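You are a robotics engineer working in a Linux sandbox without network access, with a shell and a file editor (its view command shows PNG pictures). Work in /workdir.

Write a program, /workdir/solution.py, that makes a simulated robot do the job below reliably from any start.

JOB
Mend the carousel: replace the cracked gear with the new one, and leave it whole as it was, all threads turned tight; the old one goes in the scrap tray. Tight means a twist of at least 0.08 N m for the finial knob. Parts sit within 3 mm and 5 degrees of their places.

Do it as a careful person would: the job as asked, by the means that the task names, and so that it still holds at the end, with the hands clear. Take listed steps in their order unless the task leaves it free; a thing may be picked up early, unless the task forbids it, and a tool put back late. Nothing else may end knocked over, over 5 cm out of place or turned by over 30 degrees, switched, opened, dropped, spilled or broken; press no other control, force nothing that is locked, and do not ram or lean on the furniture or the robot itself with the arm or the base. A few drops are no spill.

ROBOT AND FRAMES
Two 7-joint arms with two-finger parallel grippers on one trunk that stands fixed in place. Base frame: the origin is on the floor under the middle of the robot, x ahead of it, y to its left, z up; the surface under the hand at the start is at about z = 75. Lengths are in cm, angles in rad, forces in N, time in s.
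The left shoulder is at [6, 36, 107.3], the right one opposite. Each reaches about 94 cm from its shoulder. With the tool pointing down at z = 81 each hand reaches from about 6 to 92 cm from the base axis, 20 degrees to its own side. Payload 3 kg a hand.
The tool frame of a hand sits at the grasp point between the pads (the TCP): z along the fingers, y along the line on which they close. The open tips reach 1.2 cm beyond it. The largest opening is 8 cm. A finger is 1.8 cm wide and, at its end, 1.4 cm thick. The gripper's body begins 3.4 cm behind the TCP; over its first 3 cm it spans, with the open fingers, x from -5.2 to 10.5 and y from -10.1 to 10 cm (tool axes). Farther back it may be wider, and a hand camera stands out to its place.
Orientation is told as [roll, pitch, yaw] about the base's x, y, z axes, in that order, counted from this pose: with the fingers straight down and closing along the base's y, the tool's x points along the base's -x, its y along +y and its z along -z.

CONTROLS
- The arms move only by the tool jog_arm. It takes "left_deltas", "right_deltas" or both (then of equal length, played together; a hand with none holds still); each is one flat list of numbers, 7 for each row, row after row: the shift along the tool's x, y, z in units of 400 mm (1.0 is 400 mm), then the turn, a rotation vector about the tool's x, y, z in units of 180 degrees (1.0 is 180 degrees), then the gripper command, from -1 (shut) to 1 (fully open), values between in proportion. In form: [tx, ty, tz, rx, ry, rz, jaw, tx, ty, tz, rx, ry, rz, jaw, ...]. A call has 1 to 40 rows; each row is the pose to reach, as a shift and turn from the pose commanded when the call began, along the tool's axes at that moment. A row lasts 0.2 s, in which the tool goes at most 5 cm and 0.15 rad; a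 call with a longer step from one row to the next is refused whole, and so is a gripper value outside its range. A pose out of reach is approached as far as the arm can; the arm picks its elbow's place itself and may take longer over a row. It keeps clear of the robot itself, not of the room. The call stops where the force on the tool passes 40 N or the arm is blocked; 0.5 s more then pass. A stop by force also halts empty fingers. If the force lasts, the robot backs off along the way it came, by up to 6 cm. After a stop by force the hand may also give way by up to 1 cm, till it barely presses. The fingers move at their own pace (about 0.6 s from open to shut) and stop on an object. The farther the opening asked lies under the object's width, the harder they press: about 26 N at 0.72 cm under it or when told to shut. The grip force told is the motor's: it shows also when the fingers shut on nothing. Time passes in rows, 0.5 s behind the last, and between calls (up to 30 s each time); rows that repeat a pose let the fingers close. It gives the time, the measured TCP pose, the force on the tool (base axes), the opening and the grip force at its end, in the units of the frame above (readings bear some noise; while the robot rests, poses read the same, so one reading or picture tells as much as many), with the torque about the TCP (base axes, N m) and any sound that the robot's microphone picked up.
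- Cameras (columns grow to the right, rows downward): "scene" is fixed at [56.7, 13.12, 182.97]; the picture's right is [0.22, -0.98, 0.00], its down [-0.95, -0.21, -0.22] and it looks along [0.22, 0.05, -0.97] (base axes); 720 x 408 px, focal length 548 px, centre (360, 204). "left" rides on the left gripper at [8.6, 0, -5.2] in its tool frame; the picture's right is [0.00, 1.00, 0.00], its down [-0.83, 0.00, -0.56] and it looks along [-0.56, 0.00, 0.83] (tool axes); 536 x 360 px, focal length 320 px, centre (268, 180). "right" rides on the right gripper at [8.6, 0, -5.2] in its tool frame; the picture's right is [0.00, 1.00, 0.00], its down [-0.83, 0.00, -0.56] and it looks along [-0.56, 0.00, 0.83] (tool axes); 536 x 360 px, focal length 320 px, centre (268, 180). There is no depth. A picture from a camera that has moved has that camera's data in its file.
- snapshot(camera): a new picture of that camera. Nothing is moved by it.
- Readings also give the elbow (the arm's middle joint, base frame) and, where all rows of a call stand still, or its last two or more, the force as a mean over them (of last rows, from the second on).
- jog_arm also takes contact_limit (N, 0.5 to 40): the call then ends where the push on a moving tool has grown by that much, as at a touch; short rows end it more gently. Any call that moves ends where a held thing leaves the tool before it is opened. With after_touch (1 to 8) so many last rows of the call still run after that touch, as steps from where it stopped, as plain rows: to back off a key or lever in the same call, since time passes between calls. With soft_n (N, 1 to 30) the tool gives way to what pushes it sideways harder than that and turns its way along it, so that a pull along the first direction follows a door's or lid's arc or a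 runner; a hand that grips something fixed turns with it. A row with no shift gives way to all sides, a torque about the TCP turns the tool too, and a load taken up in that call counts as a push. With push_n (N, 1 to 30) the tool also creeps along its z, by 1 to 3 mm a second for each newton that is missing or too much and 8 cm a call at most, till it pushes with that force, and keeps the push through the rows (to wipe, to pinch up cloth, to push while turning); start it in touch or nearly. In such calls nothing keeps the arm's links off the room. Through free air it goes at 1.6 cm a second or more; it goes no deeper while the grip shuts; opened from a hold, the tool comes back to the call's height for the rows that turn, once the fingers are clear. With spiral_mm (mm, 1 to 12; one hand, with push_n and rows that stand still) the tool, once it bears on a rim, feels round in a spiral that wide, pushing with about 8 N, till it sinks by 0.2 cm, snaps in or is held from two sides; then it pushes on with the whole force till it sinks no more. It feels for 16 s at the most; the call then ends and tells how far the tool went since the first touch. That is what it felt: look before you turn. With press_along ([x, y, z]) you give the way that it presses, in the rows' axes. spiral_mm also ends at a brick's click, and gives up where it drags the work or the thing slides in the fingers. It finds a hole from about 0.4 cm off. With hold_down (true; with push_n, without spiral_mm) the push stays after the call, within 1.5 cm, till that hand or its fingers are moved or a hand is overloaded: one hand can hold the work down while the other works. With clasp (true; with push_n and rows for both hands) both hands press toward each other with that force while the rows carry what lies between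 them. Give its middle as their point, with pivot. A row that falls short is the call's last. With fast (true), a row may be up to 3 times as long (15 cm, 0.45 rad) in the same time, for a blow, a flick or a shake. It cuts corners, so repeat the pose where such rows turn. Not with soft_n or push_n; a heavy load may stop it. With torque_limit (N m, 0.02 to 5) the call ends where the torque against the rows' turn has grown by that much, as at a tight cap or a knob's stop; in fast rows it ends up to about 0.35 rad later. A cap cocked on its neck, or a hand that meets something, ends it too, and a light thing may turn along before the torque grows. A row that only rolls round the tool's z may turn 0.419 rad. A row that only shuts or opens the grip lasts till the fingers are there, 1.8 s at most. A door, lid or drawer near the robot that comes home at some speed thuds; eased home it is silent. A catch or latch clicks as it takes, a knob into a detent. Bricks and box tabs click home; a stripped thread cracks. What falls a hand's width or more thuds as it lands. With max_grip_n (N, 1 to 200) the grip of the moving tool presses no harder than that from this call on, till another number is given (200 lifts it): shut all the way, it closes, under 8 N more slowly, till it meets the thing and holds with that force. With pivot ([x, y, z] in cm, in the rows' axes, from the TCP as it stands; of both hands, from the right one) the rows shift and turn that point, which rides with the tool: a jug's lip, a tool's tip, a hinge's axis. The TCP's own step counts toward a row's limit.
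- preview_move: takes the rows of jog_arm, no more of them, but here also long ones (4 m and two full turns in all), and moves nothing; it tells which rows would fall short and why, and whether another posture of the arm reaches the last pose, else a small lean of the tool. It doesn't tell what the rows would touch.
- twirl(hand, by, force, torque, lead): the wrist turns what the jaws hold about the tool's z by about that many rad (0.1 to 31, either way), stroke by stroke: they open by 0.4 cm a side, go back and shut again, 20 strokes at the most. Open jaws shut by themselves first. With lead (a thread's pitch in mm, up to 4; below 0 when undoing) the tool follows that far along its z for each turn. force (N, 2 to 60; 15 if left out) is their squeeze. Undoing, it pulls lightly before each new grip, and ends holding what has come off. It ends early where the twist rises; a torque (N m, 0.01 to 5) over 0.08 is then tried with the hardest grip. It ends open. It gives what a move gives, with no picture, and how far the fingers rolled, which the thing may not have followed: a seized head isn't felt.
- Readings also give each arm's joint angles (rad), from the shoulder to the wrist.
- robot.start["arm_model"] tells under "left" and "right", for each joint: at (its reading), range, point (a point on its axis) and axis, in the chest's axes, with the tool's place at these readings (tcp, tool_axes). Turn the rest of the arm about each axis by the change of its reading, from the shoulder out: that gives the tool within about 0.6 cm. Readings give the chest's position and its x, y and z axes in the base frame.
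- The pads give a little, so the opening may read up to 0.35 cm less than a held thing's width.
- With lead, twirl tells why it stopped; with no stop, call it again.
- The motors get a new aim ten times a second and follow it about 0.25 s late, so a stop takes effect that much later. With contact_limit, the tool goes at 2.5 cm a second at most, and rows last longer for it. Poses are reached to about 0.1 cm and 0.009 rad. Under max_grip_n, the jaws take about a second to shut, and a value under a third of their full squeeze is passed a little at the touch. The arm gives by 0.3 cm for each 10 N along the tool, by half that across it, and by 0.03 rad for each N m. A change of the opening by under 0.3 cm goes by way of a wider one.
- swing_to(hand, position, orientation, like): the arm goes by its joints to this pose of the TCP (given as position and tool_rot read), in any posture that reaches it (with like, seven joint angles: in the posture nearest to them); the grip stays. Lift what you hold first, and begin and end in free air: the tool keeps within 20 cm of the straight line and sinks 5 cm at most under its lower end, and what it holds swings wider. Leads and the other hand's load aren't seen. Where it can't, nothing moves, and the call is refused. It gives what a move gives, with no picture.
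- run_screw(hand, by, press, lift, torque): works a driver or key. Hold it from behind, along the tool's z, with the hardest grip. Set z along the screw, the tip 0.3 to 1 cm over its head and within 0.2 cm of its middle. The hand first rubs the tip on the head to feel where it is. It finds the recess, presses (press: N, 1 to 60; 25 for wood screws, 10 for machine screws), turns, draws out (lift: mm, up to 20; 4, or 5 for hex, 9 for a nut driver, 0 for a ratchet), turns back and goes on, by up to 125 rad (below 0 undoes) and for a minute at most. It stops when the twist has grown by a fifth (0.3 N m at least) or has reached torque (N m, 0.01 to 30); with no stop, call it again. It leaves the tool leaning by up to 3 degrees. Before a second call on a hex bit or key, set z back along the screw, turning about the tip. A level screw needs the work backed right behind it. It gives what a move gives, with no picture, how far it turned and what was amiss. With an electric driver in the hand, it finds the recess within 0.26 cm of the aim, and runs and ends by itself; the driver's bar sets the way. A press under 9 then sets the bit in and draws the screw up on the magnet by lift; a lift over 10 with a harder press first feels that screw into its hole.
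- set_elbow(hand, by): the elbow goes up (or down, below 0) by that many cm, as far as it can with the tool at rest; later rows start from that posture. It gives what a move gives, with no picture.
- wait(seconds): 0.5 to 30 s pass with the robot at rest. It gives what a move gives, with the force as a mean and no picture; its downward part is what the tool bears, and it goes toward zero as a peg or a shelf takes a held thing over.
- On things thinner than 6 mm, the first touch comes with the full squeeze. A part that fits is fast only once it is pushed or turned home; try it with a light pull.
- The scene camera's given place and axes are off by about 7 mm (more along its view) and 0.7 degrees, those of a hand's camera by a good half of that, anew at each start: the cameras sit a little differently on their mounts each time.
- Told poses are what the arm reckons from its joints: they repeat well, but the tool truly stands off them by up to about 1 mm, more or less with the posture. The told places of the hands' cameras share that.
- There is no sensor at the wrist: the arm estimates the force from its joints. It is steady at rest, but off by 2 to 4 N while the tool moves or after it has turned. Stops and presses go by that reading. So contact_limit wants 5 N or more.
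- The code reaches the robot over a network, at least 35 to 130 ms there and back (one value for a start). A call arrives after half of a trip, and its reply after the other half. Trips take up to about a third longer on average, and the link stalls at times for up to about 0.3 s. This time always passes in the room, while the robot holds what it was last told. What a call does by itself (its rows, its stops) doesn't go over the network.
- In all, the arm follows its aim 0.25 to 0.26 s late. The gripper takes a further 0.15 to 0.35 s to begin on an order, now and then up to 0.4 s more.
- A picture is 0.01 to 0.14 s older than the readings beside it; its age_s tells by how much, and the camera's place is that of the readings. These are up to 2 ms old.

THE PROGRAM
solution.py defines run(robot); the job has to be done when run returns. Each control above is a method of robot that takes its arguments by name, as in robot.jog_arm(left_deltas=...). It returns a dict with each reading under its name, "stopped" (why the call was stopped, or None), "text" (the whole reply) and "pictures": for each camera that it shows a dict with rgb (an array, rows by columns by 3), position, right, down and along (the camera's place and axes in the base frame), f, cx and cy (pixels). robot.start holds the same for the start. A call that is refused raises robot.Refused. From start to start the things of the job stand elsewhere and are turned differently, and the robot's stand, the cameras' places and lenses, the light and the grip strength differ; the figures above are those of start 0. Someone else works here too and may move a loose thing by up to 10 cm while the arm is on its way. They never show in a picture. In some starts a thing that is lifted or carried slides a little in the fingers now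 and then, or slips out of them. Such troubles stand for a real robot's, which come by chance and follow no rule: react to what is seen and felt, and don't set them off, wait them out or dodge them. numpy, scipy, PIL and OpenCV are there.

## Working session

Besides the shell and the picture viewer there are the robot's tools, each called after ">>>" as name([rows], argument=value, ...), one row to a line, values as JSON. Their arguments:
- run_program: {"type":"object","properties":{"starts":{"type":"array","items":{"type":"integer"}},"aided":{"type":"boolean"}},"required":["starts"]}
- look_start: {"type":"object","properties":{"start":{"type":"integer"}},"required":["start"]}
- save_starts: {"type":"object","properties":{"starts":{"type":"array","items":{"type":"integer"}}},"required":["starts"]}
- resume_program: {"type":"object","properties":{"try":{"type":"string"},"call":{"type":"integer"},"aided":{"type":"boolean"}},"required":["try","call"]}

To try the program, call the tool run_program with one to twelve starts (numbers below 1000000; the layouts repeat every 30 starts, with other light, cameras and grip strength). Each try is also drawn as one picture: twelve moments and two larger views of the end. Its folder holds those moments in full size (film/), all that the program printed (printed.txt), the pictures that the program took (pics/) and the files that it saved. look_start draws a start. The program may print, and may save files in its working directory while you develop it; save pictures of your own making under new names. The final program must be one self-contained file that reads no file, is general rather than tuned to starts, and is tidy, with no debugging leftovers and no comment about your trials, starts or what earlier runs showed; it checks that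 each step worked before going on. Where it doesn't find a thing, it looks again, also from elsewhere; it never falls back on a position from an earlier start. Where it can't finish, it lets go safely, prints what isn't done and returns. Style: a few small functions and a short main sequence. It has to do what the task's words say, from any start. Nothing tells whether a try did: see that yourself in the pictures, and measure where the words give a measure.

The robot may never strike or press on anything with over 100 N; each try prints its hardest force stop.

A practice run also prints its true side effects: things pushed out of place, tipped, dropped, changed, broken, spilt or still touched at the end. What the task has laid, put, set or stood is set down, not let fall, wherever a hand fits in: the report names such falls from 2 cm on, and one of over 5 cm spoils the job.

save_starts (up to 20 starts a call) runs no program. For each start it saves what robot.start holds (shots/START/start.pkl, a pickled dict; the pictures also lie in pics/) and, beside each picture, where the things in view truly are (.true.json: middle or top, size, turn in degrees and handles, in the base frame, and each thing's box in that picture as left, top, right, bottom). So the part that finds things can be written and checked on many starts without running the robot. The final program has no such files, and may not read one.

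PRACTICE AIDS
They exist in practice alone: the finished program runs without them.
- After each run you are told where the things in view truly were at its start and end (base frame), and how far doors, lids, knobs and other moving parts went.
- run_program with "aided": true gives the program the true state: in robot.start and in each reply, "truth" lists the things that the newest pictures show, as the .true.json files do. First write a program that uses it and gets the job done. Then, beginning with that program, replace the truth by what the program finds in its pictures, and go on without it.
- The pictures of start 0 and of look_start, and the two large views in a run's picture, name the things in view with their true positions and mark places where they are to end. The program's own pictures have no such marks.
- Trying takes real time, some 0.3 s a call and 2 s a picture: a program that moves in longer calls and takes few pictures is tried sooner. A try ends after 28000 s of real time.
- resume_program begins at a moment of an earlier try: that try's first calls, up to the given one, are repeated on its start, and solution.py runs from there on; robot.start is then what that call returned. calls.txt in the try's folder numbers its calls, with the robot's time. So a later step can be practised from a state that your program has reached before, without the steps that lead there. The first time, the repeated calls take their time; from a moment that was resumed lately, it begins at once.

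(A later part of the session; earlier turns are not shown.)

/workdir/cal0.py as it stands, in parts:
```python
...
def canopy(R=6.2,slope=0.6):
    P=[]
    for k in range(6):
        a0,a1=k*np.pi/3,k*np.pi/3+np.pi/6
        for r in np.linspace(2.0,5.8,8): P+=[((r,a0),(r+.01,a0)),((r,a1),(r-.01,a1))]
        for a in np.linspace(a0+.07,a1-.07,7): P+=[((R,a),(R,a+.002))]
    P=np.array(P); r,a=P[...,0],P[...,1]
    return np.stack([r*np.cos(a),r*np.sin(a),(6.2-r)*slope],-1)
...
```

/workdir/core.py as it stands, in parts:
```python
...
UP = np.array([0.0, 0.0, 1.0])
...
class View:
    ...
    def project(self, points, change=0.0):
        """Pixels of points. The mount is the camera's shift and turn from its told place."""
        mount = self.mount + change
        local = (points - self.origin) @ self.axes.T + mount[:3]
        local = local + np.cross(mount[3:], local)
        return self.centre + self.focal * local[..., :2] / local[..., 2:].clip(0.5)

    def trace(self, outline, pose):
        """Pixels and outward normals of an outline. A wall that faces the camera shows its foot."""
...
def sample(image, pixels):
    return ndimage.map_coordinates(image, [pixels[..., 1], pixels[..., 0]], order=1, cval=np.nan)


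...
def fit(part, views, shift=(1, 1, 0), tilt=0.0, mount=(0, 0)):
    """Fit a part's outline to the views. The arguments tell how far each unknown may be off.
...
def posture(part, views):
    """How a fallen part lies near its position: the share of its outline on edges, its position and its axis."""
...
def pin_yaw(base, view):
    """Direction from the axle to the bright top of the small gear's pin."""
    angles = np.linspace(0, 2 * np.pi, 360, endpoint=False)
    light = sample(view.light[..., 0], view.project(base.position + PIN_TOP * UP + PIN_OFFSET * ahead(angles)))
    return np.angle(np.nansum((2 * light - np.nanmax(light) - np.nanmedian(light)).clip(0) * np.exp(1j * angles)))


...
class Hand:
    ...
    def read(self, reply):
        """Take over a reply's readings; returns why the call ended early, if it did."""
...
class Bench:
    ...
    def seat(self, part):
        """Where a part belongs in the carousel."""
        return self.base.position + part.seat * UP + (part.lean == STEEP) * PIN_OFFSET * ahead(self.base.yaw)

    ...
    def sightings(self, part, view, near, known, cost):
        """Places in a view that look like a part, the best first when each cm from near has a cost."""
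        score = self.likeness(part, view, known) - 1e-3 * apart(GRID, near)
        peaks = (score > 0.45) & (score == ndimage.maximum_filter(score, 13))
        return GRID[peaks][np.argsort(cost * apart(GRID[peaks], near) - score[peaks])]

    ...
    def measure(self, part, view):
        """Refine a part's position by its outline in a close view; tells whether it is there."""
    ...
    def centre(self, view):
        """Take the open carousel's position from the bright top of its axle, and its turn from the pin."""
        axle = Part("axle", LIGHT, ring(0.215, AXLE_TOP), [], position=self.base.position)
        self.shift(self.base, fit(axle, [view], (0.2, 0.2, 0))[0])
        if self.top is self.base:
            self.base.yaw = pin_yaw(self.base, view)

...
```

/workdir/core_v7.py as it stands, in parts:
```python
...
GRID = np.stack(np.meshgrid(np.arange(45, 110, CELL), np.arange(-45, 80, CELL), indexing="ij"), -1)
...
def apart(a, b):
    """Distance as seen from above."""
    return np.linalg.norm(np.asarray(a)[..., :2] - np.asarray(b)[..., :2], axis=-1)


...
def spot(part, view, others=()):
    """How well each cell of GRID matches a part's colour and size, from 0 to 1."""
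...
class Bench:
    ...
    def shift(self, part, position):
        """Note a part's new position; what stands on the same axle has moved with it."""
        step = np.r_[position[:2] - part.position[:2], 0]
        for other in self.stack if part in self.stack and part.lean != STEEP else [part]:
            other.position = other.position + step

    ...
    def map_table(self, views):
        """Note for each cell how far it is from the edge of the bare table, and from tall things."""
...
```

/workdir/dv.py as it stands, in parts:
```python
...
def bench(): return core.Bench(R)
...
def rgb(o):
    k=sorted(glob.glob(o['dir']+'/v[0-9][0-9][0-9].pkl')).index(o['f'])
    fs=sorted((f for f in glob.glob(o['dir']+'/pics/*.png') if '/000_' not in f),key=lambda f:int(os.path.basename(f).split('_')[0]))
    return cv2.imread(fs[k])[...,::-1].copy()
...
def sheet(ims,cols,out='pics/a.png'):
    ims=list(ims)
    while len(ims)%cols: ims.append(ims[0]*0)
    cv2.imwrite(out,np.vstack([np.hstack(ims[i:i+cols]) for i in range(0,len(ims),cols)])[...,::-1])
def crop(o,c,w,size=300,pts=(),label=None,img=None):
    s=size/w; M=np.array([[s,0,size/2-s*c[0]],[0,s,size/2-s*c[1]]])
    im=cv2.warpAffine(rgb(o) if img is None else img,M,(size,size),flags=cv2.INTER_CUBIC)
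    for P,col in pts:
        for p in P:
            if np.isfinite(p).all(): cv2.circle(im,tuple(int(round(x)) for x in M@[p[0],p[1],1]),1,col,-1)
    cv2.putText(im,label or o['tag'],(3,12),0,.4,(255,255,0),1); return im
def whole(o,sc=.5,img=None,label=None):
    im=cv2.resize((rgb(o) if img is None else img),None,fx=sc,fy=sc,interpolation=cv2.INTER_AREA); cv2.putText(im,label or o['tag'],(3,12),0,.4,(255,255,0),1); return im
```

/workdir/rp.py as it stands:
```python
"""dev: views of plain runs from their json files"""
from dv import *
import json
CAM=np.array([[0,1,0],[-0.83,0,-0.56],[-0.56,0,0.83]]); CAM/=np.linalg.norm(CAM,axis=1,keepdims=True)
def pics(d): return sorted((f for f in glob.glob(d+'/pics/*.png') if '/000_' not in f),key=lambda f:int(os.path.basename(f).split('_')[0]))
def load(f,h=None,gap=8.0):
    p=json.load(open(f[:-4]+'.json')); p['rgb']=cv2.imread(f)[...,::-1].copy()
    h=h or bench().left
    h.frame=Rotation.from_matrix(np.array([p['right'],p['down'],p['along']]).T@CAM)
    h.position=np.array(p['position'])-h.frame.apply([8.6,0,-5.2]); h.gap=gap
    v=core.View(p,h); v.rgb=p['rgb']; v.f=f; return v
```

View /workdir/runs/049_start170/film.png

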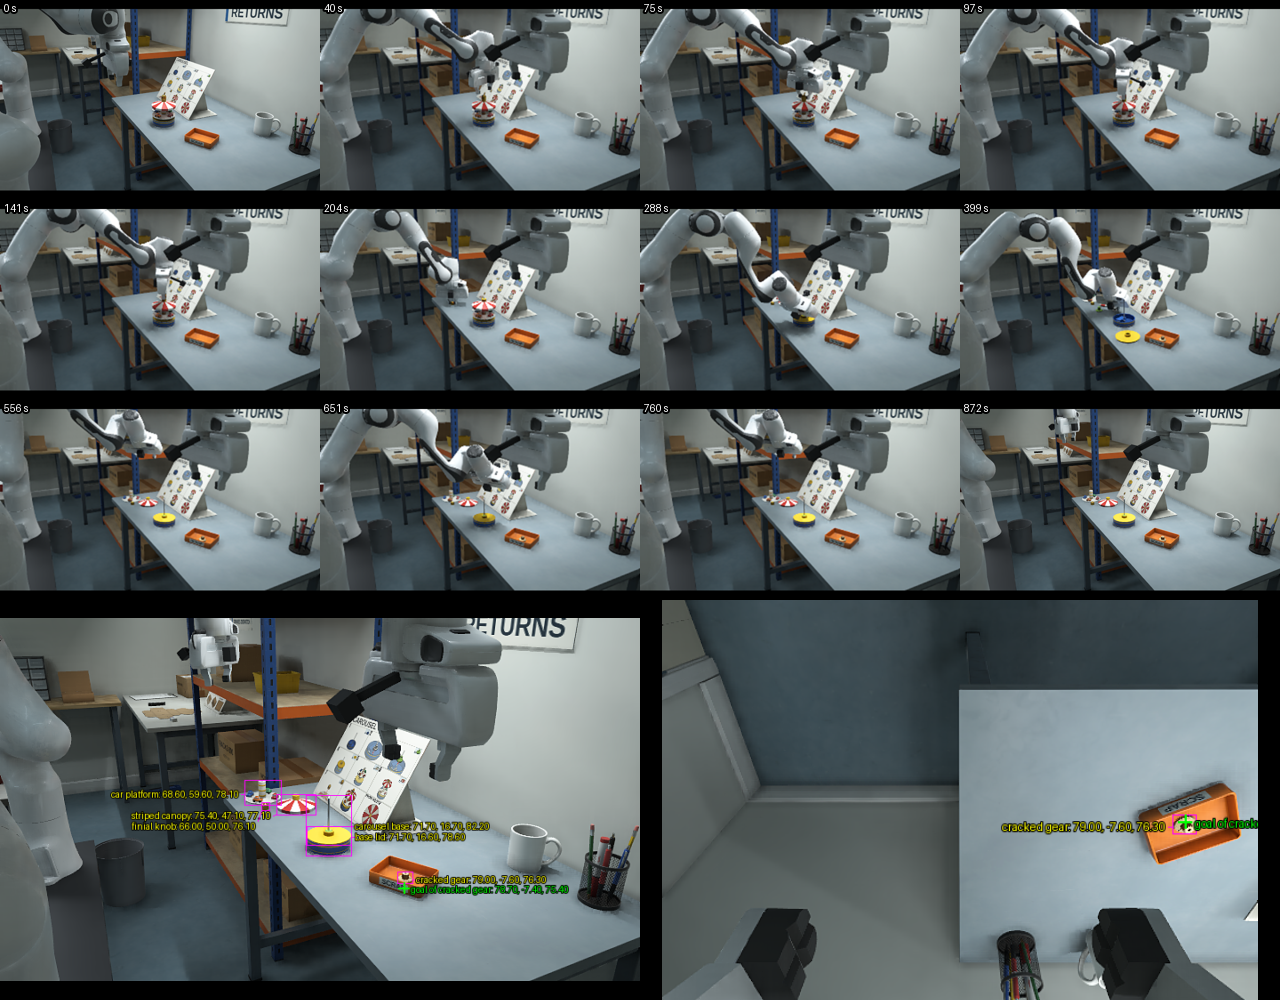

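```bash
cd /workdir && cat > t47.py <<'E'
from rp import *
d=sys.argv[1]; fs=pics(d); a,z=int(sys.argv[2]),int(sys.argv[3]); print(len(fs))
ims=[]
for k,f in list(enumerate(fs))[a:z]:
    v=load(f); print(k,os.path.basename(f),v.origin,v.axes[2]); ims.append(whole(None,.4,v.rgb,'%d %s'%(k,os.path.basename(f))))
sheet(ims,6,sys.argv[4] if len(sys.argv)>4 else 'pics/a.png')
E
OMP_NUM_THREADS=1 python t47.py runs/049_start170 -48 999; tail -8 runs/049_start170/calls.txt
```

```text
115
67 418_left.png [ 71.08   1.6  117.65] [ 0.13  0.04 -0.99]
68 421_left.png [ 81.05   6.95 103.15] [ 0.12  0.05 -0.99]
69 424_left.png [ 59.04   1.73 117.68] [ 0.13  0.03 -0.99]
70 427_left.png [ 78.54   5.42 103.17] [ 0.13  0.05 -0.99]
71 430_left.png [ 59.31  37.12 117.64] [ 0.1   0.1  -0.99]
72 433_left.png [ 68.04  58.46 103.08] [ 0.06  0.12 -0.99]
73 436_left.png [ 62.97  44.03 103.12] [ 0.08  0.11 -0.99]
74 440_left.png [ 80.21  19.04 103.14] [ 0.11  0.07 -0.99]
75 443_left.png [ 68.1   58.42 103.15] [ 0.06  0.12 -0.99]
76 446_left.png [75.49 65.2  98.71] [-0.52 -0.22 -0.83]
77 450_left.png [70.93 53.98 98.67] [-0.22  0.52 -0.83]
78 453_left.png [59.58 58.6  98.7 ] [ 0.51  0.21 -0.83]
79 456_left.png [64.19 69.85 98.67] [ 0.22 -0.52 -0.83]
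80 471_left.png [ 68.23  58.44 103.12] [ 0.05  0.12 -0.99]
81 474_left.png [ 68.2   58.32 117.6 ] [ 0.05  0.12 -0.99]
82 478_left.png [ 62.73  61.87 103.17] [ 0.04  0.13 -0.99]
83 481_left.png [71.37 66.56 98.75] [-0.51 -0.24 -0.83]
84 485_left.png [67.24 55.11 98.69] [-0.24  0.51 -0.83]
85 488_left.png [55.73 59.21 98.67] [ 0.51  0.24 -0.83]
86 491_left.png [59.89 70.76 98.7 ] [ 0.24 -0.51 -0.83]
87 494_left.png [ 63.04  48.54 103.18] [ 0.07  0.11 -0.99]
88 497_left.png [ 88.6   62.01 103.13] [ 0.06  0.12 -0.99]
89 501_left.png [ 71.42  37.17 117.6 ] [ 0.09  0.1  -0.99]
90 504_left.png [ 68.11  58.46 103.13] [ 0.05  0.12 -0.99]
91 507_left.png [ 75.29  32.71 103.15] [ 0.1   0.09 -0.99]
92 510_left.png [ 75.72  27.28 103.16] [ 0.1   0.08 -0.99]
93 513_left.png [ 70.95   1.57 117.66] [ 0.13  0.04 -0.99]
94 516_left.png [ 80.59   6.92 103.12] [ 0.12  0.06 -0.99]
95 519_left.png [ 58.98   1.72 117.63] [ 0.13  0.03 -0.99]
96 522_left.png [ 78.55   5.53 103.15] [ 0.12  0.05 -0.99]
97 525_left.png [ 70.02   3.6  103.09] [ 0.13  0.04 -0.99]
98 528_left.png [ 59.33  37.17 117.6 ] [ 0.1   0.1  -0.99]
99 531_left.png [ 68.2   58.41 103.15] [ 0.06  0.12 -0.99]
100 534_left.png [ 62.99  44.59 103.17] [ 0.08  0.11 -0.99]
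101 537_left.png [ 80.15  19.03 103.16] [ 0.11  0.07 -0.99]
102 541_left.png [ 68.23  58.34 117.71] [ 0.06  0.12 -0.99]
103 544_left.png [ 62.71  61.94 103.21] [ 0.05  0.13 -0.99]
104 547_left.png [71.38 66.61 98.73] [-0.51 -0.24 -0.83]
105 551_left.png [67.24 55.09 98.77] [-0.24  0.51 -0.83]
106 554_left.png [55.75 59.22 98.67] [ 0.51  0.24 -0.83]
107 557_left.png [59.93 70.72 98.75] [ 0.24 -0.51 -0.83]
108 560_left.png [ 62.48  49.01 103.15] [ 0.07  0.11 -0.99]
109 563_left.png [ 88.08  62.04 103.17] [ 0.06  0.12 -0.99]
110 566_left.png [ 71.35  37.13 117.62] [ 0.09  0.1  -0.99]
111 570_left.png [ 68.11  58.41 103.14] [ 0.06  0.12 -0.99]
112 573_left.png [76.5  65.83 98.69] [-0.52 -0.23 -0.82]
113 577_left.png [71.89 54.46 98.7 ] [-0.22  0.52 -0.83]
114 580_left.png [60.6  58.98 98.71] [ 0.51  0.22 -0.83]
521 861.2 s jog_arm
522 862.3 s wait
523 862.3 s snapshot
524 865.7 s jog_arm
525 866.8 s wait
526 866.8 s snapshot
527 869.9 s jog_arm
528 872.4 s jog_arm
```

View /workdir/pics/a.png

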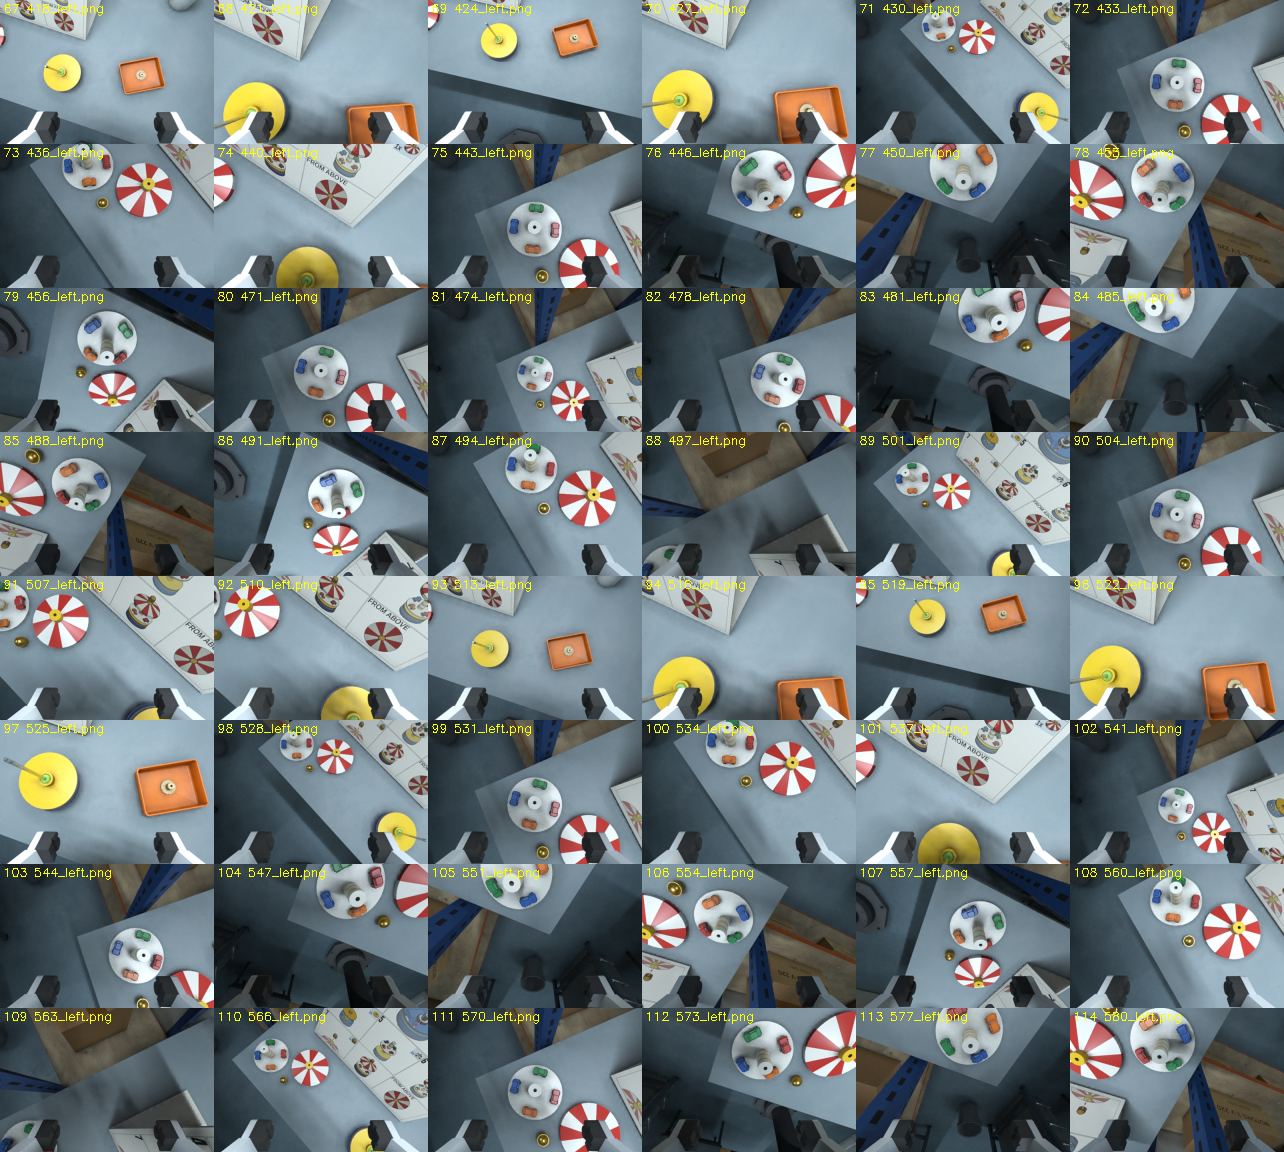

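```bash
cd /workdir && cat > t48.py <<'E'
from rp import *
import core_v7 as old, warnings; warnings.simplefilter('ignore')
d='runs/049_start170'; fs=pics(d); b=bench()
views=[load(f,b.left) for f in fs]
b.shift(b.canopy,np.array([71.5,17.0])); b.shift(b.tray,np.array([78.7,-7.4])); b.map_table(views[:4])
b.stack=b.stack[:4]; b.platform.position=np.array([68.6,59.6,75]); b.canopy.position=np.array([75.4,47.1,75]); b.finial.position=np.array([66,50,75.])
p=b.platform
for k,v in enumerate(views):
    if k>50 and v.axes[2,2]<-.9 and apart(v.origin,p.position)<30:
        r=[]
        for mod in old,core:
            s=mod.spot(p,v,[b.canopy,b.finial])*b.on_table; s=s*(apart(GRID,p.position)<8)
            r+=['%.2f'%s[apart(GRID,p.position)<.6].max(),'%.2f'%s.max(),GRID.reshape(-1,2)[s.argmax()]]
        print(k,v.origin,'med',np.nanmedian(v.light,(0,1)),*r)
for k in 72,81,88,113:
    cv2.imwrite(f'pics/p{k}.png',np.uint8(255*(views[k].rgb[...,::-1]/255)**.6))
sheet([np.uint8(255*(views[k].rgb/255)**.6) for k in (72,81,88,113)],2,'pics/b.png')
print('table y max',GRID[b.to_edge>0][:,1].max())
E
OMP_NUM_THREADS=1 python t48.py; OMP_NUM_THREADS=1 python t47.py runs/049_start175 22 58
```

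```text
53 [ 59.3   37.13 117.67] med [0.2  0.24 0.24] 0.83 0.87 [68.5 59. ] 0.83 0.87 [68.5 59. ]
54 [ 68.13  58.46 103.21] med [0.09 0.11 0.11] 0.14 0.48 [67.5 62. ] 0.14 0.48 [67.5 62. ]
55 [ 62.91  44.06 103.21] med [0.21 0.27 0.32] 0.80 0.84 [68.5 59. ] 0.79 0.83 [68.5 59. ]
58 [ 68.21  58.47 103.1 ] med [0.09 0.1  0.11] 0.15 0.47 [67.5 62. ] 0.15 0.47 [67.5 62. ]
59 [ 68.08  58.48 117.64] med [0.07 0.08 0.09] -0.24 0.52 [63.  62.5] -0.24 0.52 [63.  62.5]
60 [ 62.69  61.43 103.18] med [0.07 0.08 0.09] -0.15 0.50 [63.5 62.5] -0.15 0.50 [63.5 62.5]
61 [ 63.03  48.03 103.15] med [0.16 0.2  0.25] 0.71 0.71 [68.5 59.5] 0.71 0.71 [68.5 59.5]
62 [ 88.59  61.97 103.12] med [0.07 0.07 0.07] -0.03 0.25 [69. 65.] 0.00 0.21 [69. 65.]
63 [ 71.34  37.21 117.58] med [0.21 0.27 0.32] 0.81 0.82 [68.5 59. ] 0.81 0.82 [68.5 59. ]
64 [ 68.15  58.47 103.16] med [0.09 0.1  0.11] 0.14 0.47 [67.5 62. ] 0.14 0.47 [67.5 62. ]
65 [ 75.34  32.67 103.13] med [0.28 0.33 0.36] 0.36 0.42 [69.5 58.5] 0.35 0.40 [69.5 58.5]
71 [ 59.31  37.12 117.64] med [0.19 0.23 0.24] 0.83 0.87 [68.5 59. ] 0.83 0.87 [68.5 59. ]
72 [ 68.04  58.46 103.08] med [0.11 0.13 0.14] 0.14 0.48 [67.5 62. ] 0.13 0.48 [67.5 62. ]
73 [ 62.97  44.03 103.12] med [0.17 0.22 0.25] 0.80 0.83 [68.5 59. ] 0.78 0.82 [68.5 59. ]
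75 [ 68.1   58.42 103.15] med [0.11 0.13 0.13] 0.14 0.48 [67.5 62. ] 0.14 0.48 [67.5 62. ]
80 [ 68.23  58.44 103.12] med [0.09 0.11 0.11] 0.16 0.45 [68.  62.5] 0.16 0.45 [68.  62.5]
81 [ 68.2   58.32 117.6 ] med [0.07 0.08 0.08] -0.24 0.51 [63.5 63. ] -0.24 0.51 [63.5 63. ]
82 [ 62.73  61.87 103.17] med [0.06 0.07 0.08] -0.13 0.50 [64. 55.] -0.13 0.49 [63.5 63. ]
87 [ 63.04  48.54 103.18] med [0.17 0.22 0.25] 0.65 0.65 [68.5 59.5] 0.66 0.66 [68.5 59.5]
88 [ 88.6   62.01 103.13] med [0.07 0.08 0.08] -0.04 0.23 [69.  64.5] -0.03 0.22 [69.  64.5]
89 [ 71.42  37.17 117.6 ] med [0.21 0.27 0.31] 0.79 0.79 [69.  59.5] 0.79 0.79 [69.  59.5]
90 [ 68.11  58.46 103.13] med [0.1  0.12 0.13] 0.15 0.45 [68.  62.5] 0.15 0.45 [68.  62.5]
91 [ 75.29  32.71 103.15] med [0.28 0.33 0.36] 0.38 0.42 [69.5 58.5] 0.36 0.40 [69. 59.]
98 [ 59.33  37.17 117.6 ] med [0.17 0.2  0.21] 0.84 0.84 [68.5 59.5] 0.84 0.84 [68.5 59.5]
99 [ 68.2   58.41 103.15] med [0.1  0.11 0.12] 0.16 0.45 [68.  62.5] 0.16 0.45 [68.  62.5]
100 [ 62.99  44.59 103.17] med [0.19 0.24 0.28] 0.81 0.81 [68.5 59. ] 0.80 0.81 [68.5 59. ]
102 [ 68.23  58.34 117.71] med [0.08 0.09 0.1 ] -0.24 0.51 [63.5 63. ] -0.24 0.51 [63.5 63. ]
103 [ 62.71  61.94 103.21] med [0.06 0.08 0.09] -0.13 0.51 [64. 55.] -0.13 0.49 [63.5 63. ]
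108 [ 62.48  49.01 103.15] med [0.2  0.25 0.3 ] 0.61 0.61 [68.5 59.5] 0.62 0.62 [68.5 59.5]
109 [ 88.08  62.04 103.17] med [0.07 0.08 0.08] 0.01 0.21 [68.5 65.5] 0.01 0.19 [68.5 65.5]
110 [ 71.35  37.13 117.62] med [0.18 0.23 0.27] 0.80 0.80 [68.5 59.5] 0.80 0.80 [68.5 59.5]
111 [ 68.11  58.41 103.14] med [0.1  0.12 0.12] 0.16 0.45 [68.  62.5] 0.16 0.45 [68.  62.5]
table y max 67.0
75
22 196_left.png [ 74.68  14.5  103.23] [ 0.12  0.07 -0.99]
23 200_left.png [78.07 16.3  92.9 ] [ 0.12  0.07 -0.99]
24 214_left.png [ 74.74  14.53 103.17] [ 0.13  0.07 -0.99]
25 217_left.png [ 82.61 -11.85 103.25] [ 0.13 -0.   -0.99]
26 220_left.png [ 72.07  13.81 103.14] [ 0.12  0.06 -0.99]
27 226_right.png [ 74.79  14.76 113.91] [ 0.14 -0.01 -0.99]
28 229_right.png [ 74.61  14.88 103.32] [ 0.14 -0.01 -0.99]
29 232_right.png [ 82.56 -11.59 103.13] [ 0.12 -0.06 -0.99]
30 235_right.png [ 71.97  14.43 103.16] [ 0.14 -0.02 -0.99]
31 239_right.png [75.59 18.2  90.1 ] [-0.04 -0.06 -1.  ]
32 244_right.png [ 82.5  -11.61 103.06] [ 0.12 -0.06 -0.99]
33 247_right.png [ 71.82  14.69 103.04] [ 0.13 -0.02 -0.99]
34 251_right.png [75.53 18.26 90.11] [-0.04 -0.06 -1.  ]
35 256_right.png [75.42 16.39 98.6 ] [-0.45 -0.34 -0.83]
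36 260_right.png [63.25 17.99 98.59] [ 0.34 -0.44 -0.83]
37 263_right.png [61.58  5.97 98.57] [ 0.45  0.34 -0.82]
38 266_right.png [73.72  4.21 98.61] [-0.33  0.45 -0.83]
39 275_right.png [75.59 16.15 98.56] [-0.45 -0.34 -0.83]
40 280_right.png [63.51 17.96 98.53] [ 0.34 -0.45 -0.83]
41 283_right.png [61.77  5.79 98.58] [ 0.45  0.34 -0.83]
42 286_right.png [73.83  4.06 98.5 ] [-0.34  0.45 -0.82]
43 295_right.png [75.62 16.17 98.43] [-0.45 -0.34 -0.82]
44 299_right.png [63.49 17.88 98.54] [ 0.34 -0.45 -0.83]
45 302_right.png [61.72  5.82 98.55] [ 0.45  0.34 -0.83]
46 306_right.png [73.89  4.07 98.51] [-0.34  0.45 -0.83]
47 315_right.png [75.58 16.21 98.59] [-0.45 -0.34 -0.83]
48 319_right.png [63.5  17.9  98.58] [ 0.34 -0.45 -0.83]
49 322_right.png [61.72  5.82 98.56] [ 0.45  0.34 -0.82]
50 325_right.png [73.89  4.07 98.56] [-0.34  0.45 -0.83]
51 334_right.png [75.56 16.12 98.59] [-0.45 -0.33 -0.83]
52 338_right.png [63.49 17.9  98.54] [ 0.34 -0.45 -0.82]
53 342_right.png [61.76  5.76 98.6 ] [ 0.45  0.34 -0.83]
54 345_right.png [73.83  4.02 98.56] [-0.34  0.45 -0.83]
55 354_right.png [75.59 16.23 98.65] [-0.45 -0.34 -0.83]
56 358_right.png [63.49 17.91 98.63] [ 0.34 -0.45 -0.83]
57 361_right.png [61.79  5.76 98.59] [ 0.45  0.34 -0.83]
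```

View /workdir/pics/b.png

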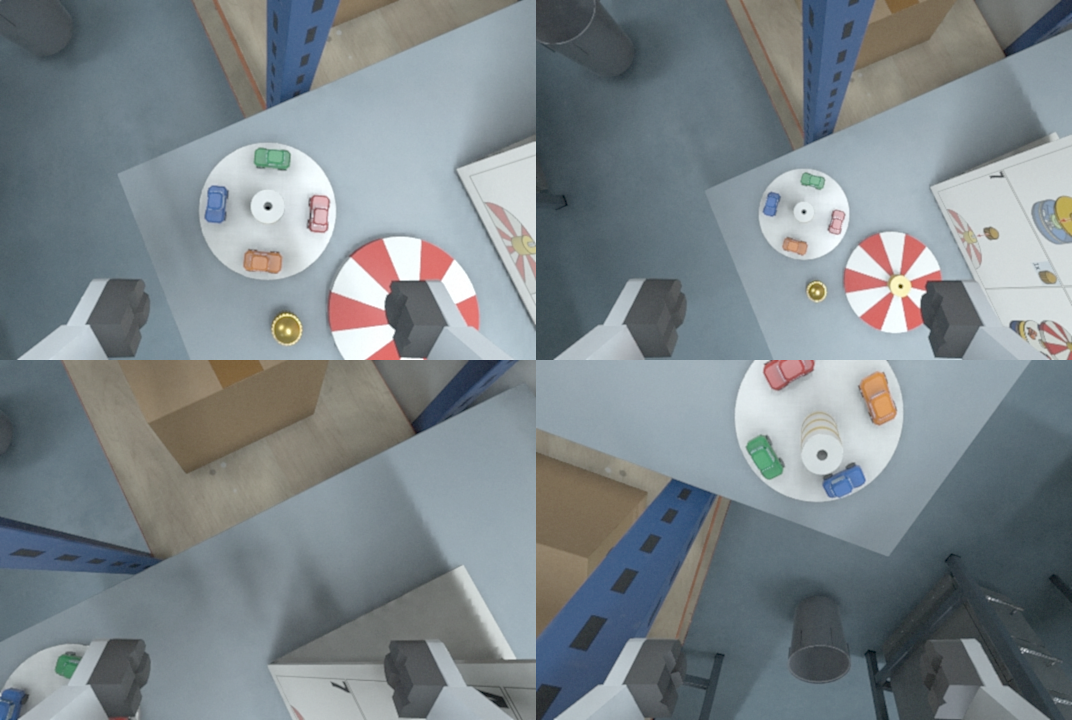

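View /workdir/pics/a.png

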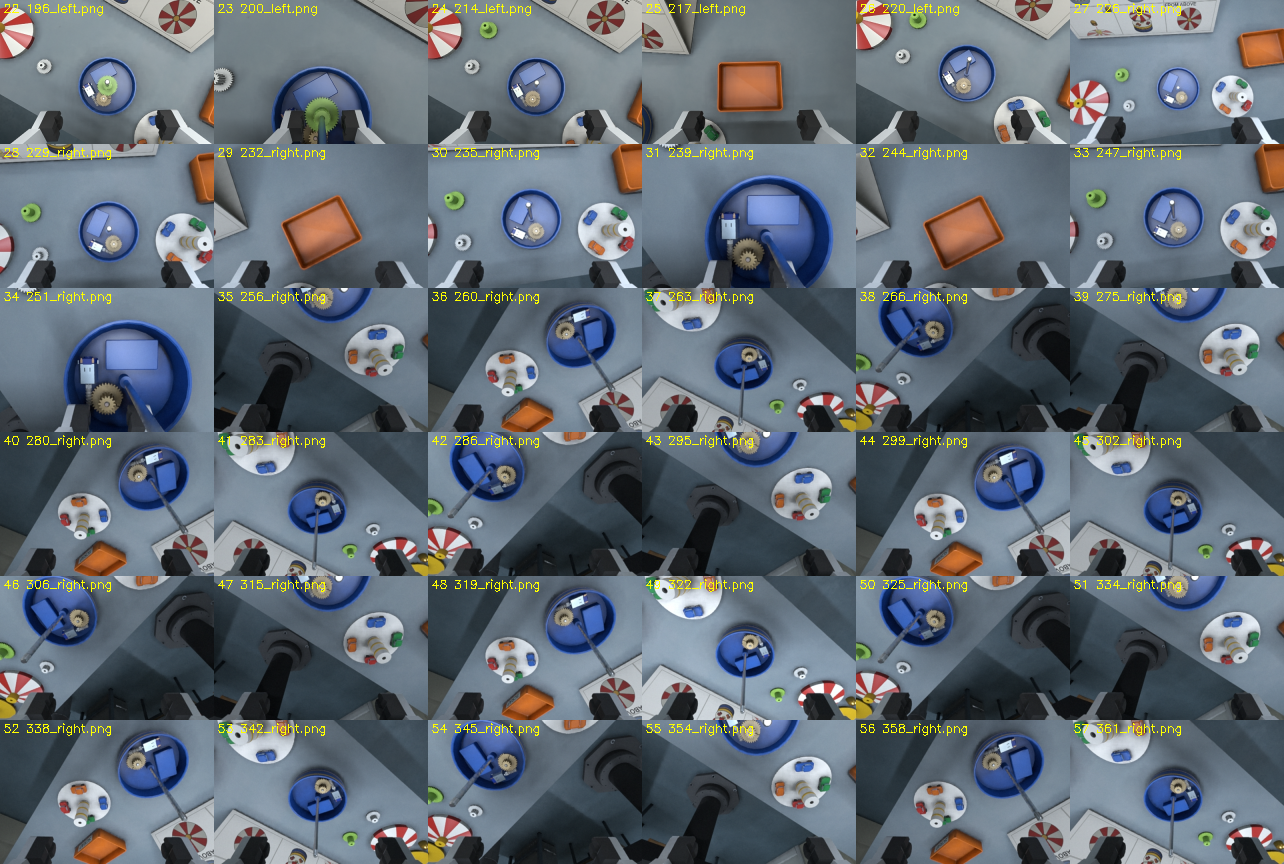

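```bash
cd /workdir && cat > t49.py <<'E'
from rp import *
import warnings; warnings.simplefilter('ignore')
d='runs/049_start175'; fs=pics(d); b=bench(); h=b.right
b.stack=b.stack[:2]; b.shift(b.base,np.array([75.0,14.8])); g=b.old_gear; T=np.array([72.4,14.1,76.0])
vs=[load(fs[k],h) for k in (27,28)]
r=fit(b.base,vs,(0,0,0),mount=(0.3,0.005)); print('mount',r); h.mount+=r[1]
ims=[]
for k,gap in (30,8),(31,2.73),(33,8),(34,2.73):
    v=load(fs[k],h,gap)
    if gap==8:
        g.position=T; g.position=np.r_[b.sightings(g,v,T,b.things,1)[0],76]
    p0=np.r_[g.position,np.zeros(9)]
    pose,_,share=fit(g,[v]); print(k,g.position,pose,share); 
    if share>.45: g.position=pose[:3]
    pts=[(v.trace(g.outline,p0)[0],(0,255,0)),(v.trace(g.outline,np.r_[pose,np.zeros(6)])[0],(255,0,0))]
    img=v.rgb.copy(); m=np.isnan(v.light[...,0]); img[m]=img[m]*[1,.5,1]
    sh=np.nan_to_num(v.light@np.float32(g.shade)); sh=np.uint8((128+sh*600).clip(0,255))[...,None].repeat(3,2)
    for im in img,sh: ims.append(crop(None,v.project(T+.6*UP),160 if gap<8 else 90,320,pts,str(k),im))
sheet(ims,4)
E
OMP_NUM_THREADS=1 python t49.py
```

```text
mount (array([75. , 14.8, 75. , -0. ,  0. ,  0. ]), array([ 0.14, -0.11, -0.25,  0.  , -0.01,  0.  ]), np.float64(1.0))
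30 [72.5 14.  76. ] [72.41 14.21 76.   -0.    0.    0.  ] 1.0
31 [72.41 14.21 76.  ] [72.63 13.96 76.    0.    0.    0.  ] 0.71875
33 [72.5 14.  76. ] [72.41 14.21 76.   -0.    0.    0.  ] 0.9375
34 [72.41 14.21 76.  ] [72.64 13.97 76.    0.    0.    0.  ] 0.7578125
```

View /workdir/pics/a.png

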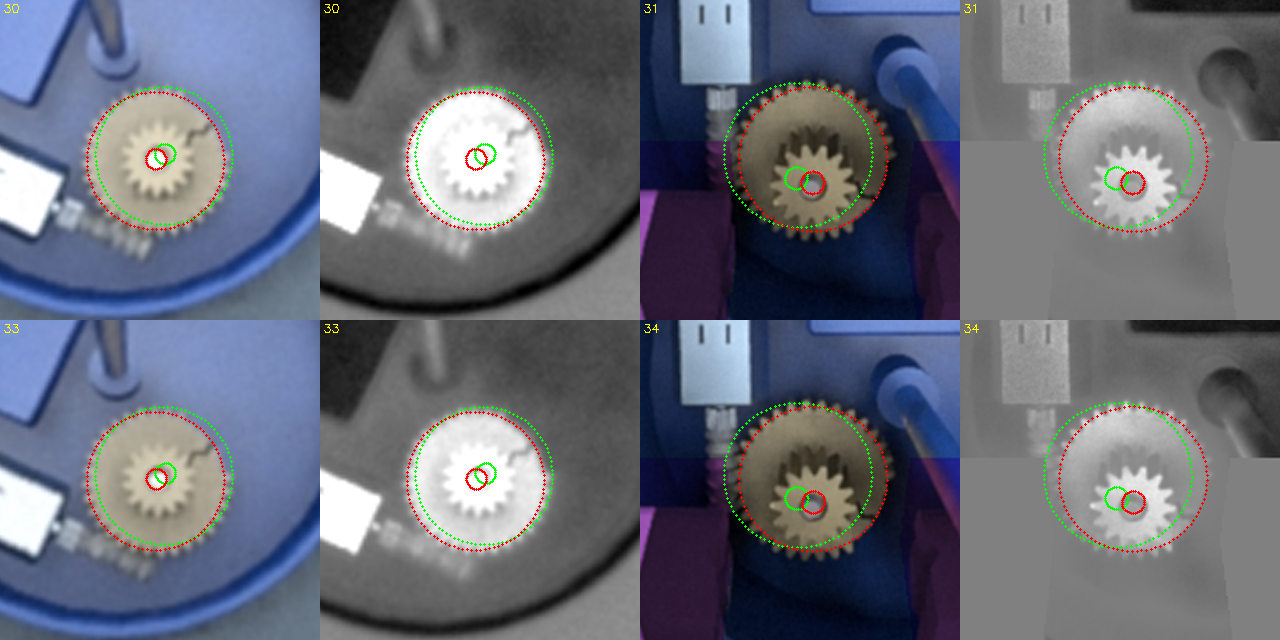

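```bash
cd /workdir && cat > t50.py <<'E'
import glob,re,numpy as np,collections
np.set_printoptions(suppress=True,precision=2,linewidth=200)
R=collections.defaultdict(list)
for f in glob.glob('runs/03[6-9]*/printed.txt')+glob.glob('runs/04[0-6]*/printed.txt'):
    L=open(f).read().split('\n'); side='l'
    for i,l in enumerate(L[:-1]):
        m=re.match(r'#\d+ t\S+ ([lr]) ',l)
        if m: side=m[1]
        if re.match(r'#\d+ snap view<grasp',l):
            m=re.match(r'\s+fit (.*?) \[.*?\] d \[(.*?)\].*share (\S+)',L[i+1])
            if m: R[side,m[1]].append((np.hypot(*np.array(m[2].split(),float)[:2]),float(m[3])))
for k,v in sorted(R.items()):
    v=np.array(v); print(k,len(v),'median %.2f'%np.median(v[:,0]),np.sort(v[:,0])[-8:],'share',np.sort(v[:,1])[:6])
E
python t50.py
cat >> t49.py <<'E'
vs=[load(fs[k],h) for k in range(35,39)]
g.position=np.array([72.6,13.97,76.]); print(posture(g,vs)); print(fit(g,vs))
for v in vs: print(fit(g,[v]))
g.position[2]=75; print(posture(g,vs))
print('pin yaw')
for k in 24,28: print(np.degrees(pin_yaw(b.base,load(fs[k],h if k>26 else b.left))),np.degrees(np.arctan2(*(T-b.base.position)[1::-1])))
E
OMP_NUM_THREADS=1 python t49.py | tail -11
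```

```text
('l', 'canopy') 306 median 0.02 [0.06 0.06 0.07 0.07 0.07 0.08 0.1  1.43] share [0.08 0.86 0.86 0.86 0.87 0.88]
('l', 'cracked gear') 42 median 0.06 [0.11 0.12 0.12 0.13 0.13 0.14 0.15 0.15] share [0.66 0.66 0.7  0.7  0.7  0.7 ]
('l', 'finial') 87 median 0.08 [0.13 0.14 0.14 0.14 0.14 0.15 0.15 0.17] share [0.  0.  0.  0.  0.  0.7]
('l', 'green gear') 148 median 0.06 [0.12 0.12 0.13 0.13 0.14 0.14 0.15 0.17] share [0.   0.   0.64 0.68 0.69 0.7 ]
('l', 'lid') 140 median 0.06 [0.11 0.12 0.12 0.12 0.13 0.13 0.85 3.26] share [0.   0.   0.13 0.16 1.   1.  ]
('l', 'new gear') 68 median 0.07 [0.12 0.13 0.14 0.14 0.16 0.18 0.2  0.3 ] share [0.66 0.68 0.68 0.69 0.69 0.7 ]
('l', 'platform') 140 median 0.02 [0.06 0.07 0.07 0.08 0.08 0.09 0.49 0.54] share [0.15 0.2  1.   1.   1.   1.  ]
('r', 'cracked gear') 14 median 0.09 [0.08 0.09 0.16 0.17 0.17 0.18 0.19 0.22] share [0.66 0.7  0.74 0.74 0.75 0.77]
('r', 'new gear') 3 median 0.09 [0.04 0.09 0.1 ] share [0.68 0.72 0.88]
34 [72.41 14.21 76.  ] [72.64 13.97 76.    0.    0.    0.  ] 0.7578125
(np.float64(0.8907216494845361), array([72.79, 14.28, 76.26]), array([ 0.  , -0.03,  1.  ]))
(array([72.91, 14.24, 76.  , -0.  ,  0.  ,  0.  ]), array([0., 0., 0., 0., 0., 0.]), np.float64(0.7287784679089027))
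(array([72.79, 14.12, 76.  , -0.  ,  0.  ,  0.  ]), array([0., 0., 0., 0., 0., 0.]), np.float64(1.0))
(array([73.03, 14.33, 76.  , -0.  ,  0.  ,  0.  ]), array([0., 0., 0., 0., 0., 0.]), np.float64(0.9609375))
(array([72.83, 14.49, 76.  , -0.  ,  0.  ,  0.  ]), array([0., 0., 0., 0., 0., 0.]), np.float64(1.0))
(array([72.66, 14.26, 76.  , -0.  ,  0.  ,  0.  ]), array([0., 0., 0., 0., 0., 0.]), np.float64(1.0))
(np.float64(0.8548057259713702), array([72.79, 14.16, 76.27]), array([-0.02,  0.01,  1.  ]))
pin yaw
135.2405956645089 -164.93151184050774
-167.27765372861722 -164.93151184050774
```

```bash
cd /workdir && cat > t51.py <<'E'
from rp import *
import warnings; warnings.simplefilter('ignore')
# carve the blue post: cells whose column projects onto blue in every view that sees it
d='runs/049_start170'; fs=pics(d)
xs,ys=np.arange(60,95,.5),np.arange(60,100,.5); G=np.stack(np.meshgrid(xs,ys,indexing='ij'),-1)
num=np.zeros(G.shape[:2]); den=num.copy()
for f in fs[53:]:
    v=load(f)
    if v.origin[1]<50: continue
    L=v.light; blue=np.where(np.isnan(L[...,0]),np.nan,ndimage.binary_closing(np.nan_to_num(L[...,2])>3*np.nan_to_num(L[...,0])+.004,iterations=6,border_value=0)*1.)
    blue[:7]=blue[-7:]=np.nan; blue[:,:7]=blue[:,-7:]=np.nan
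    for z in 76,80,84,88:
        s=sample(blue,v.project(np.dstack([G,np.full(G.shape[:2],z)]))); num+=np.nan_to_num(s); den+=np.isfinite(s)
r=num/(den+5); P=G[r>.85*r.max()]; print(r.max(),P.min(0),P.max(0))
# right camera from more sides
d='runs/049_start175'; fs=pics(d)
for ks,sh in ((27,28),0),((27,28,35,36,37,38),0),((27,28,35,36,37,38),.1),((27,28,35,36,37,38),1):
  for c in (75,14.8),(75.1,14.9):
    b=bench(); h=b.right; b.stack=b.stack[:2]; b.shift(b.base,np.array(c)); g=b.old_gear
    r=fit(b.base,[load(fs[k],h) for k in ks],[sh]*3,mount=(0.3,0.005)); h.mount+=r[1]; out=[]
    for k,gap in (30,8),(31,2.73),(35,8),(36,8),(37,8),(38,8):
        g.position=np.array([72.5,14.1,76]); out.append(fit(g,[load(fs[k],h,gap)])[0][:2])
    print(len(ks),sh,r[0][:3],r[1][:3],np.degrees(r[1][3:]),*out)
E
OMP_NUM_THREADS=1 python t51.py
```

```text
0.9479166666666666 [73.5 69. ] [78.5 73.5]
2 0 [75.  14.8 75. ] [ 0.14 -0.11 -0.25] [ 0.04 -0.36  0.06] [72.41 14.21] [72.63 13.96] [72.79 14.12] [73.03 14.33] [72.83 14.49] [72.66 14.26]
2 0 [75.1 14.9 75. ] [ 0.25 -0.03 -0.26] [ 0.04 -0.34  0.06] [72.51 14.31] [72.57 14.1 ] [72.78 14.26] [72.87 14.31] [72.81 14.33] [72.79 14.25]
6 0 [75.  14.8 75. ] [-0.16 -0.03 -0.56] [0.26 0.08 0.06] [72.41 14.1 ] [72.89 14.02] [72.77 13.93] [73.09 14.26] [72.78 14.57] [72.46 14.2 ]
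6 0 [75.1 14.9 75. ] [-0.08  0.12 -0.73] [0.36 0.2  0.88] [72.55 14.17] [72.95 14.2 ] [72.68 14.15] [72.77 14.22] [72.76 14.37] [72.6  14.29]
6 0.1 [75.42 14.87 74.64] [ 0.2   0.09 -0.66] [-0.25 -0.22  0.25] [72.8  14.26] [72.76 14.41] [72.84 14.31] [72.62 14.34] [72.6  14.13] [72.81 14.08]
6 0.1 [75.43 14.87 74.64] [ 0.2   0.09 -0.66] [-0.24 -0.22  0.25] [72.8  14.26] [72.78 14.41] [72.84 14.32] [72.62 14.34] [72.6  14.13] [72.81 14.08]
6 1 [75.44 14.87 74.59] [ 0.2   0.14 -0.68] [-0.19 -0.19  0.22] [72.83 14.26] [72.8  14.45] [72.86 14.32] [72.6  14.35] [72.58 14.11] [72.83 14.06]
6 1 [75.44 14.87 74.59] [ 0.2   0.14 -0.68] [-0.19 -0.2   0.22] [72.83 14.26] [72.81 14.44] [72.86 14.32] [72.6  14.35] [72.58 14.11] [72.83 14.06]
```

```bash
cd /workdir && cat > t52.py <<'E'
from rp import *
import warnings; warnings.simplefilter('ignore')
d='runs/049_start175'; fs=pics(d)
b=bench(); h=b.left; b.shift(b.canopy,np.array([75,15.1])); b.measure(b.canopy,load(fs[4],h))
vs=[load(fs[k],h) for k in range(5,11)]; print([v.origin for v in vs])
r=fit(b.canopy,vs,(1,1,1),mount=(.3,.005)); h.mount+=r[1]; print(r); dz=r[0][2]-b.canopy.position[2]
for p in b.things: p.position=p.position+dz*UP
b.stack=b.stack[:2]; v=load(fs[24],h); b.measure(b.base,v); b.centre(v); print(b.base.position,np.degrees(b.base.yaw),'seat',b.seat(b.old_gear)); c=b.base.position
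b.old_gear.position=b.seat(b.old_gear); print(fit(b.old_gear,[load(fs[26],h)]))
for ks,sh in ((27,28),(0,0,0)),((27,28,35,36,37,38),(0,0,0)),((27,28,35,36,37,38),(1,1,0)),((27,28,35,36,37,38),(1,1,1)),((27,28,36,38),(1,1,0)):
    b=bench(); h=b.right; b.stack=b.stack[:2]; b.base.position=c; g=b.old_gear
    r=fit(b.base,[load(fs[k],h) for k in ks],sh,mount=(0.3,0.005)); h.mount+=r[1]; out=[]
    for k,gap in (30,8),(31,2.73),(35,8),(36,8),(37,8),(38,8):
        g.position=np.array([72.5,14.1,r[0][2]+1]); out.append(fit(g,[load(fs[k],h,gap)])[0][:2])
    print(len(ks),sh,r[0][:3],r[1][:3],np.degrees(r[1][3:]),'%.2f'%r[2],*out)
ims=[]
for k in 27,28,35,36,37,38:
    v=load(fs[k],h); ims.append(crop(None,v.project(c+2*UP),240,400,[(v.trace(b.base.outline,np.r_[r[0],np.zeros(6)])[0],(255,0,0))],str(k),v.rgb))
sheet(ims,3)
E
OMP_NUM_THREADS=1 python t52.py
```

```text
[array([ 74.32,  14.37, 113.65]), array([ 74.32,  14.47, 103.18]), array([83.45, 12.42, 98.77]), array([72.77,  6.66, 98.68]), array([66.93, 17.51, 98.67]), array([77.72, 23.23, 98.72])]
(array([75.21, 15.14, 84.45, -0.19,  0.  ,  0.  ]), array([ 0.09,  0.09,  0.67, -0.  ,  0.  , -0.01]), np.float64(0.9432367149758454))
[75.58 14.9  75.05] -167.75118758066205 seat [72.94 14.33 76.05]
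(array([72.98, 14.32, 76.05, -0.  ,  0.  ,  0.  ]), array([0., 0., 0., 0., 0., 0.]), np.float64(0.96875))
2 (0, 0, 0) [75.58 14.9  75.05] [ 0.3   0.43 -0.28] [ 0.01 -0.32  0.06] 1.00 [72.99 14.31] [72.8  14.58] [72.03 14.02] [72.41 14.61] [72.38 13.91] [73.08 13.83]
6 (0, 0, 0) [75.58 14.9  75.05] [-0.02 -0.45 -0.23] [-1.34  0.23  0.45] 0.74 [72.73 14.26] [72.74 14.03] [72.92 14.37] [72.72 14.46] [72.6  14.16] [72.93 14.15]
6 (1, 1, 0) [75.39 14.86 75.05] [ 0.2  -0.42 -0.42] [-0.92 -0.26  0.33] 0.87 [72.58 14.28] [72.59 14.07] [72.74 14.27] [72.8  14.29] [72.75 14.27] [72.77 14.27]
6 (1, 1, 1) [75.44 14.87 74.59] [ 0.2   0.14 -0.68] [-0.19 -0.2   0.22] 0.91 [72.84 14.27] [72.73 14.27] [72.76 14.29] [72.8  14.31] [72.79 14.28] [72.8  14.26]
4 (1, 1, 0) [75.33 14.85 75.05] [ 0.12 -0.28 -0.48] [-0.64 -0.13  0.45] 0.88 [72.59 14.24] [72.71 14.11] [72.76 14.25] [72.78 14.3 ] [72.72 14.28] [72.73 14.25]
```

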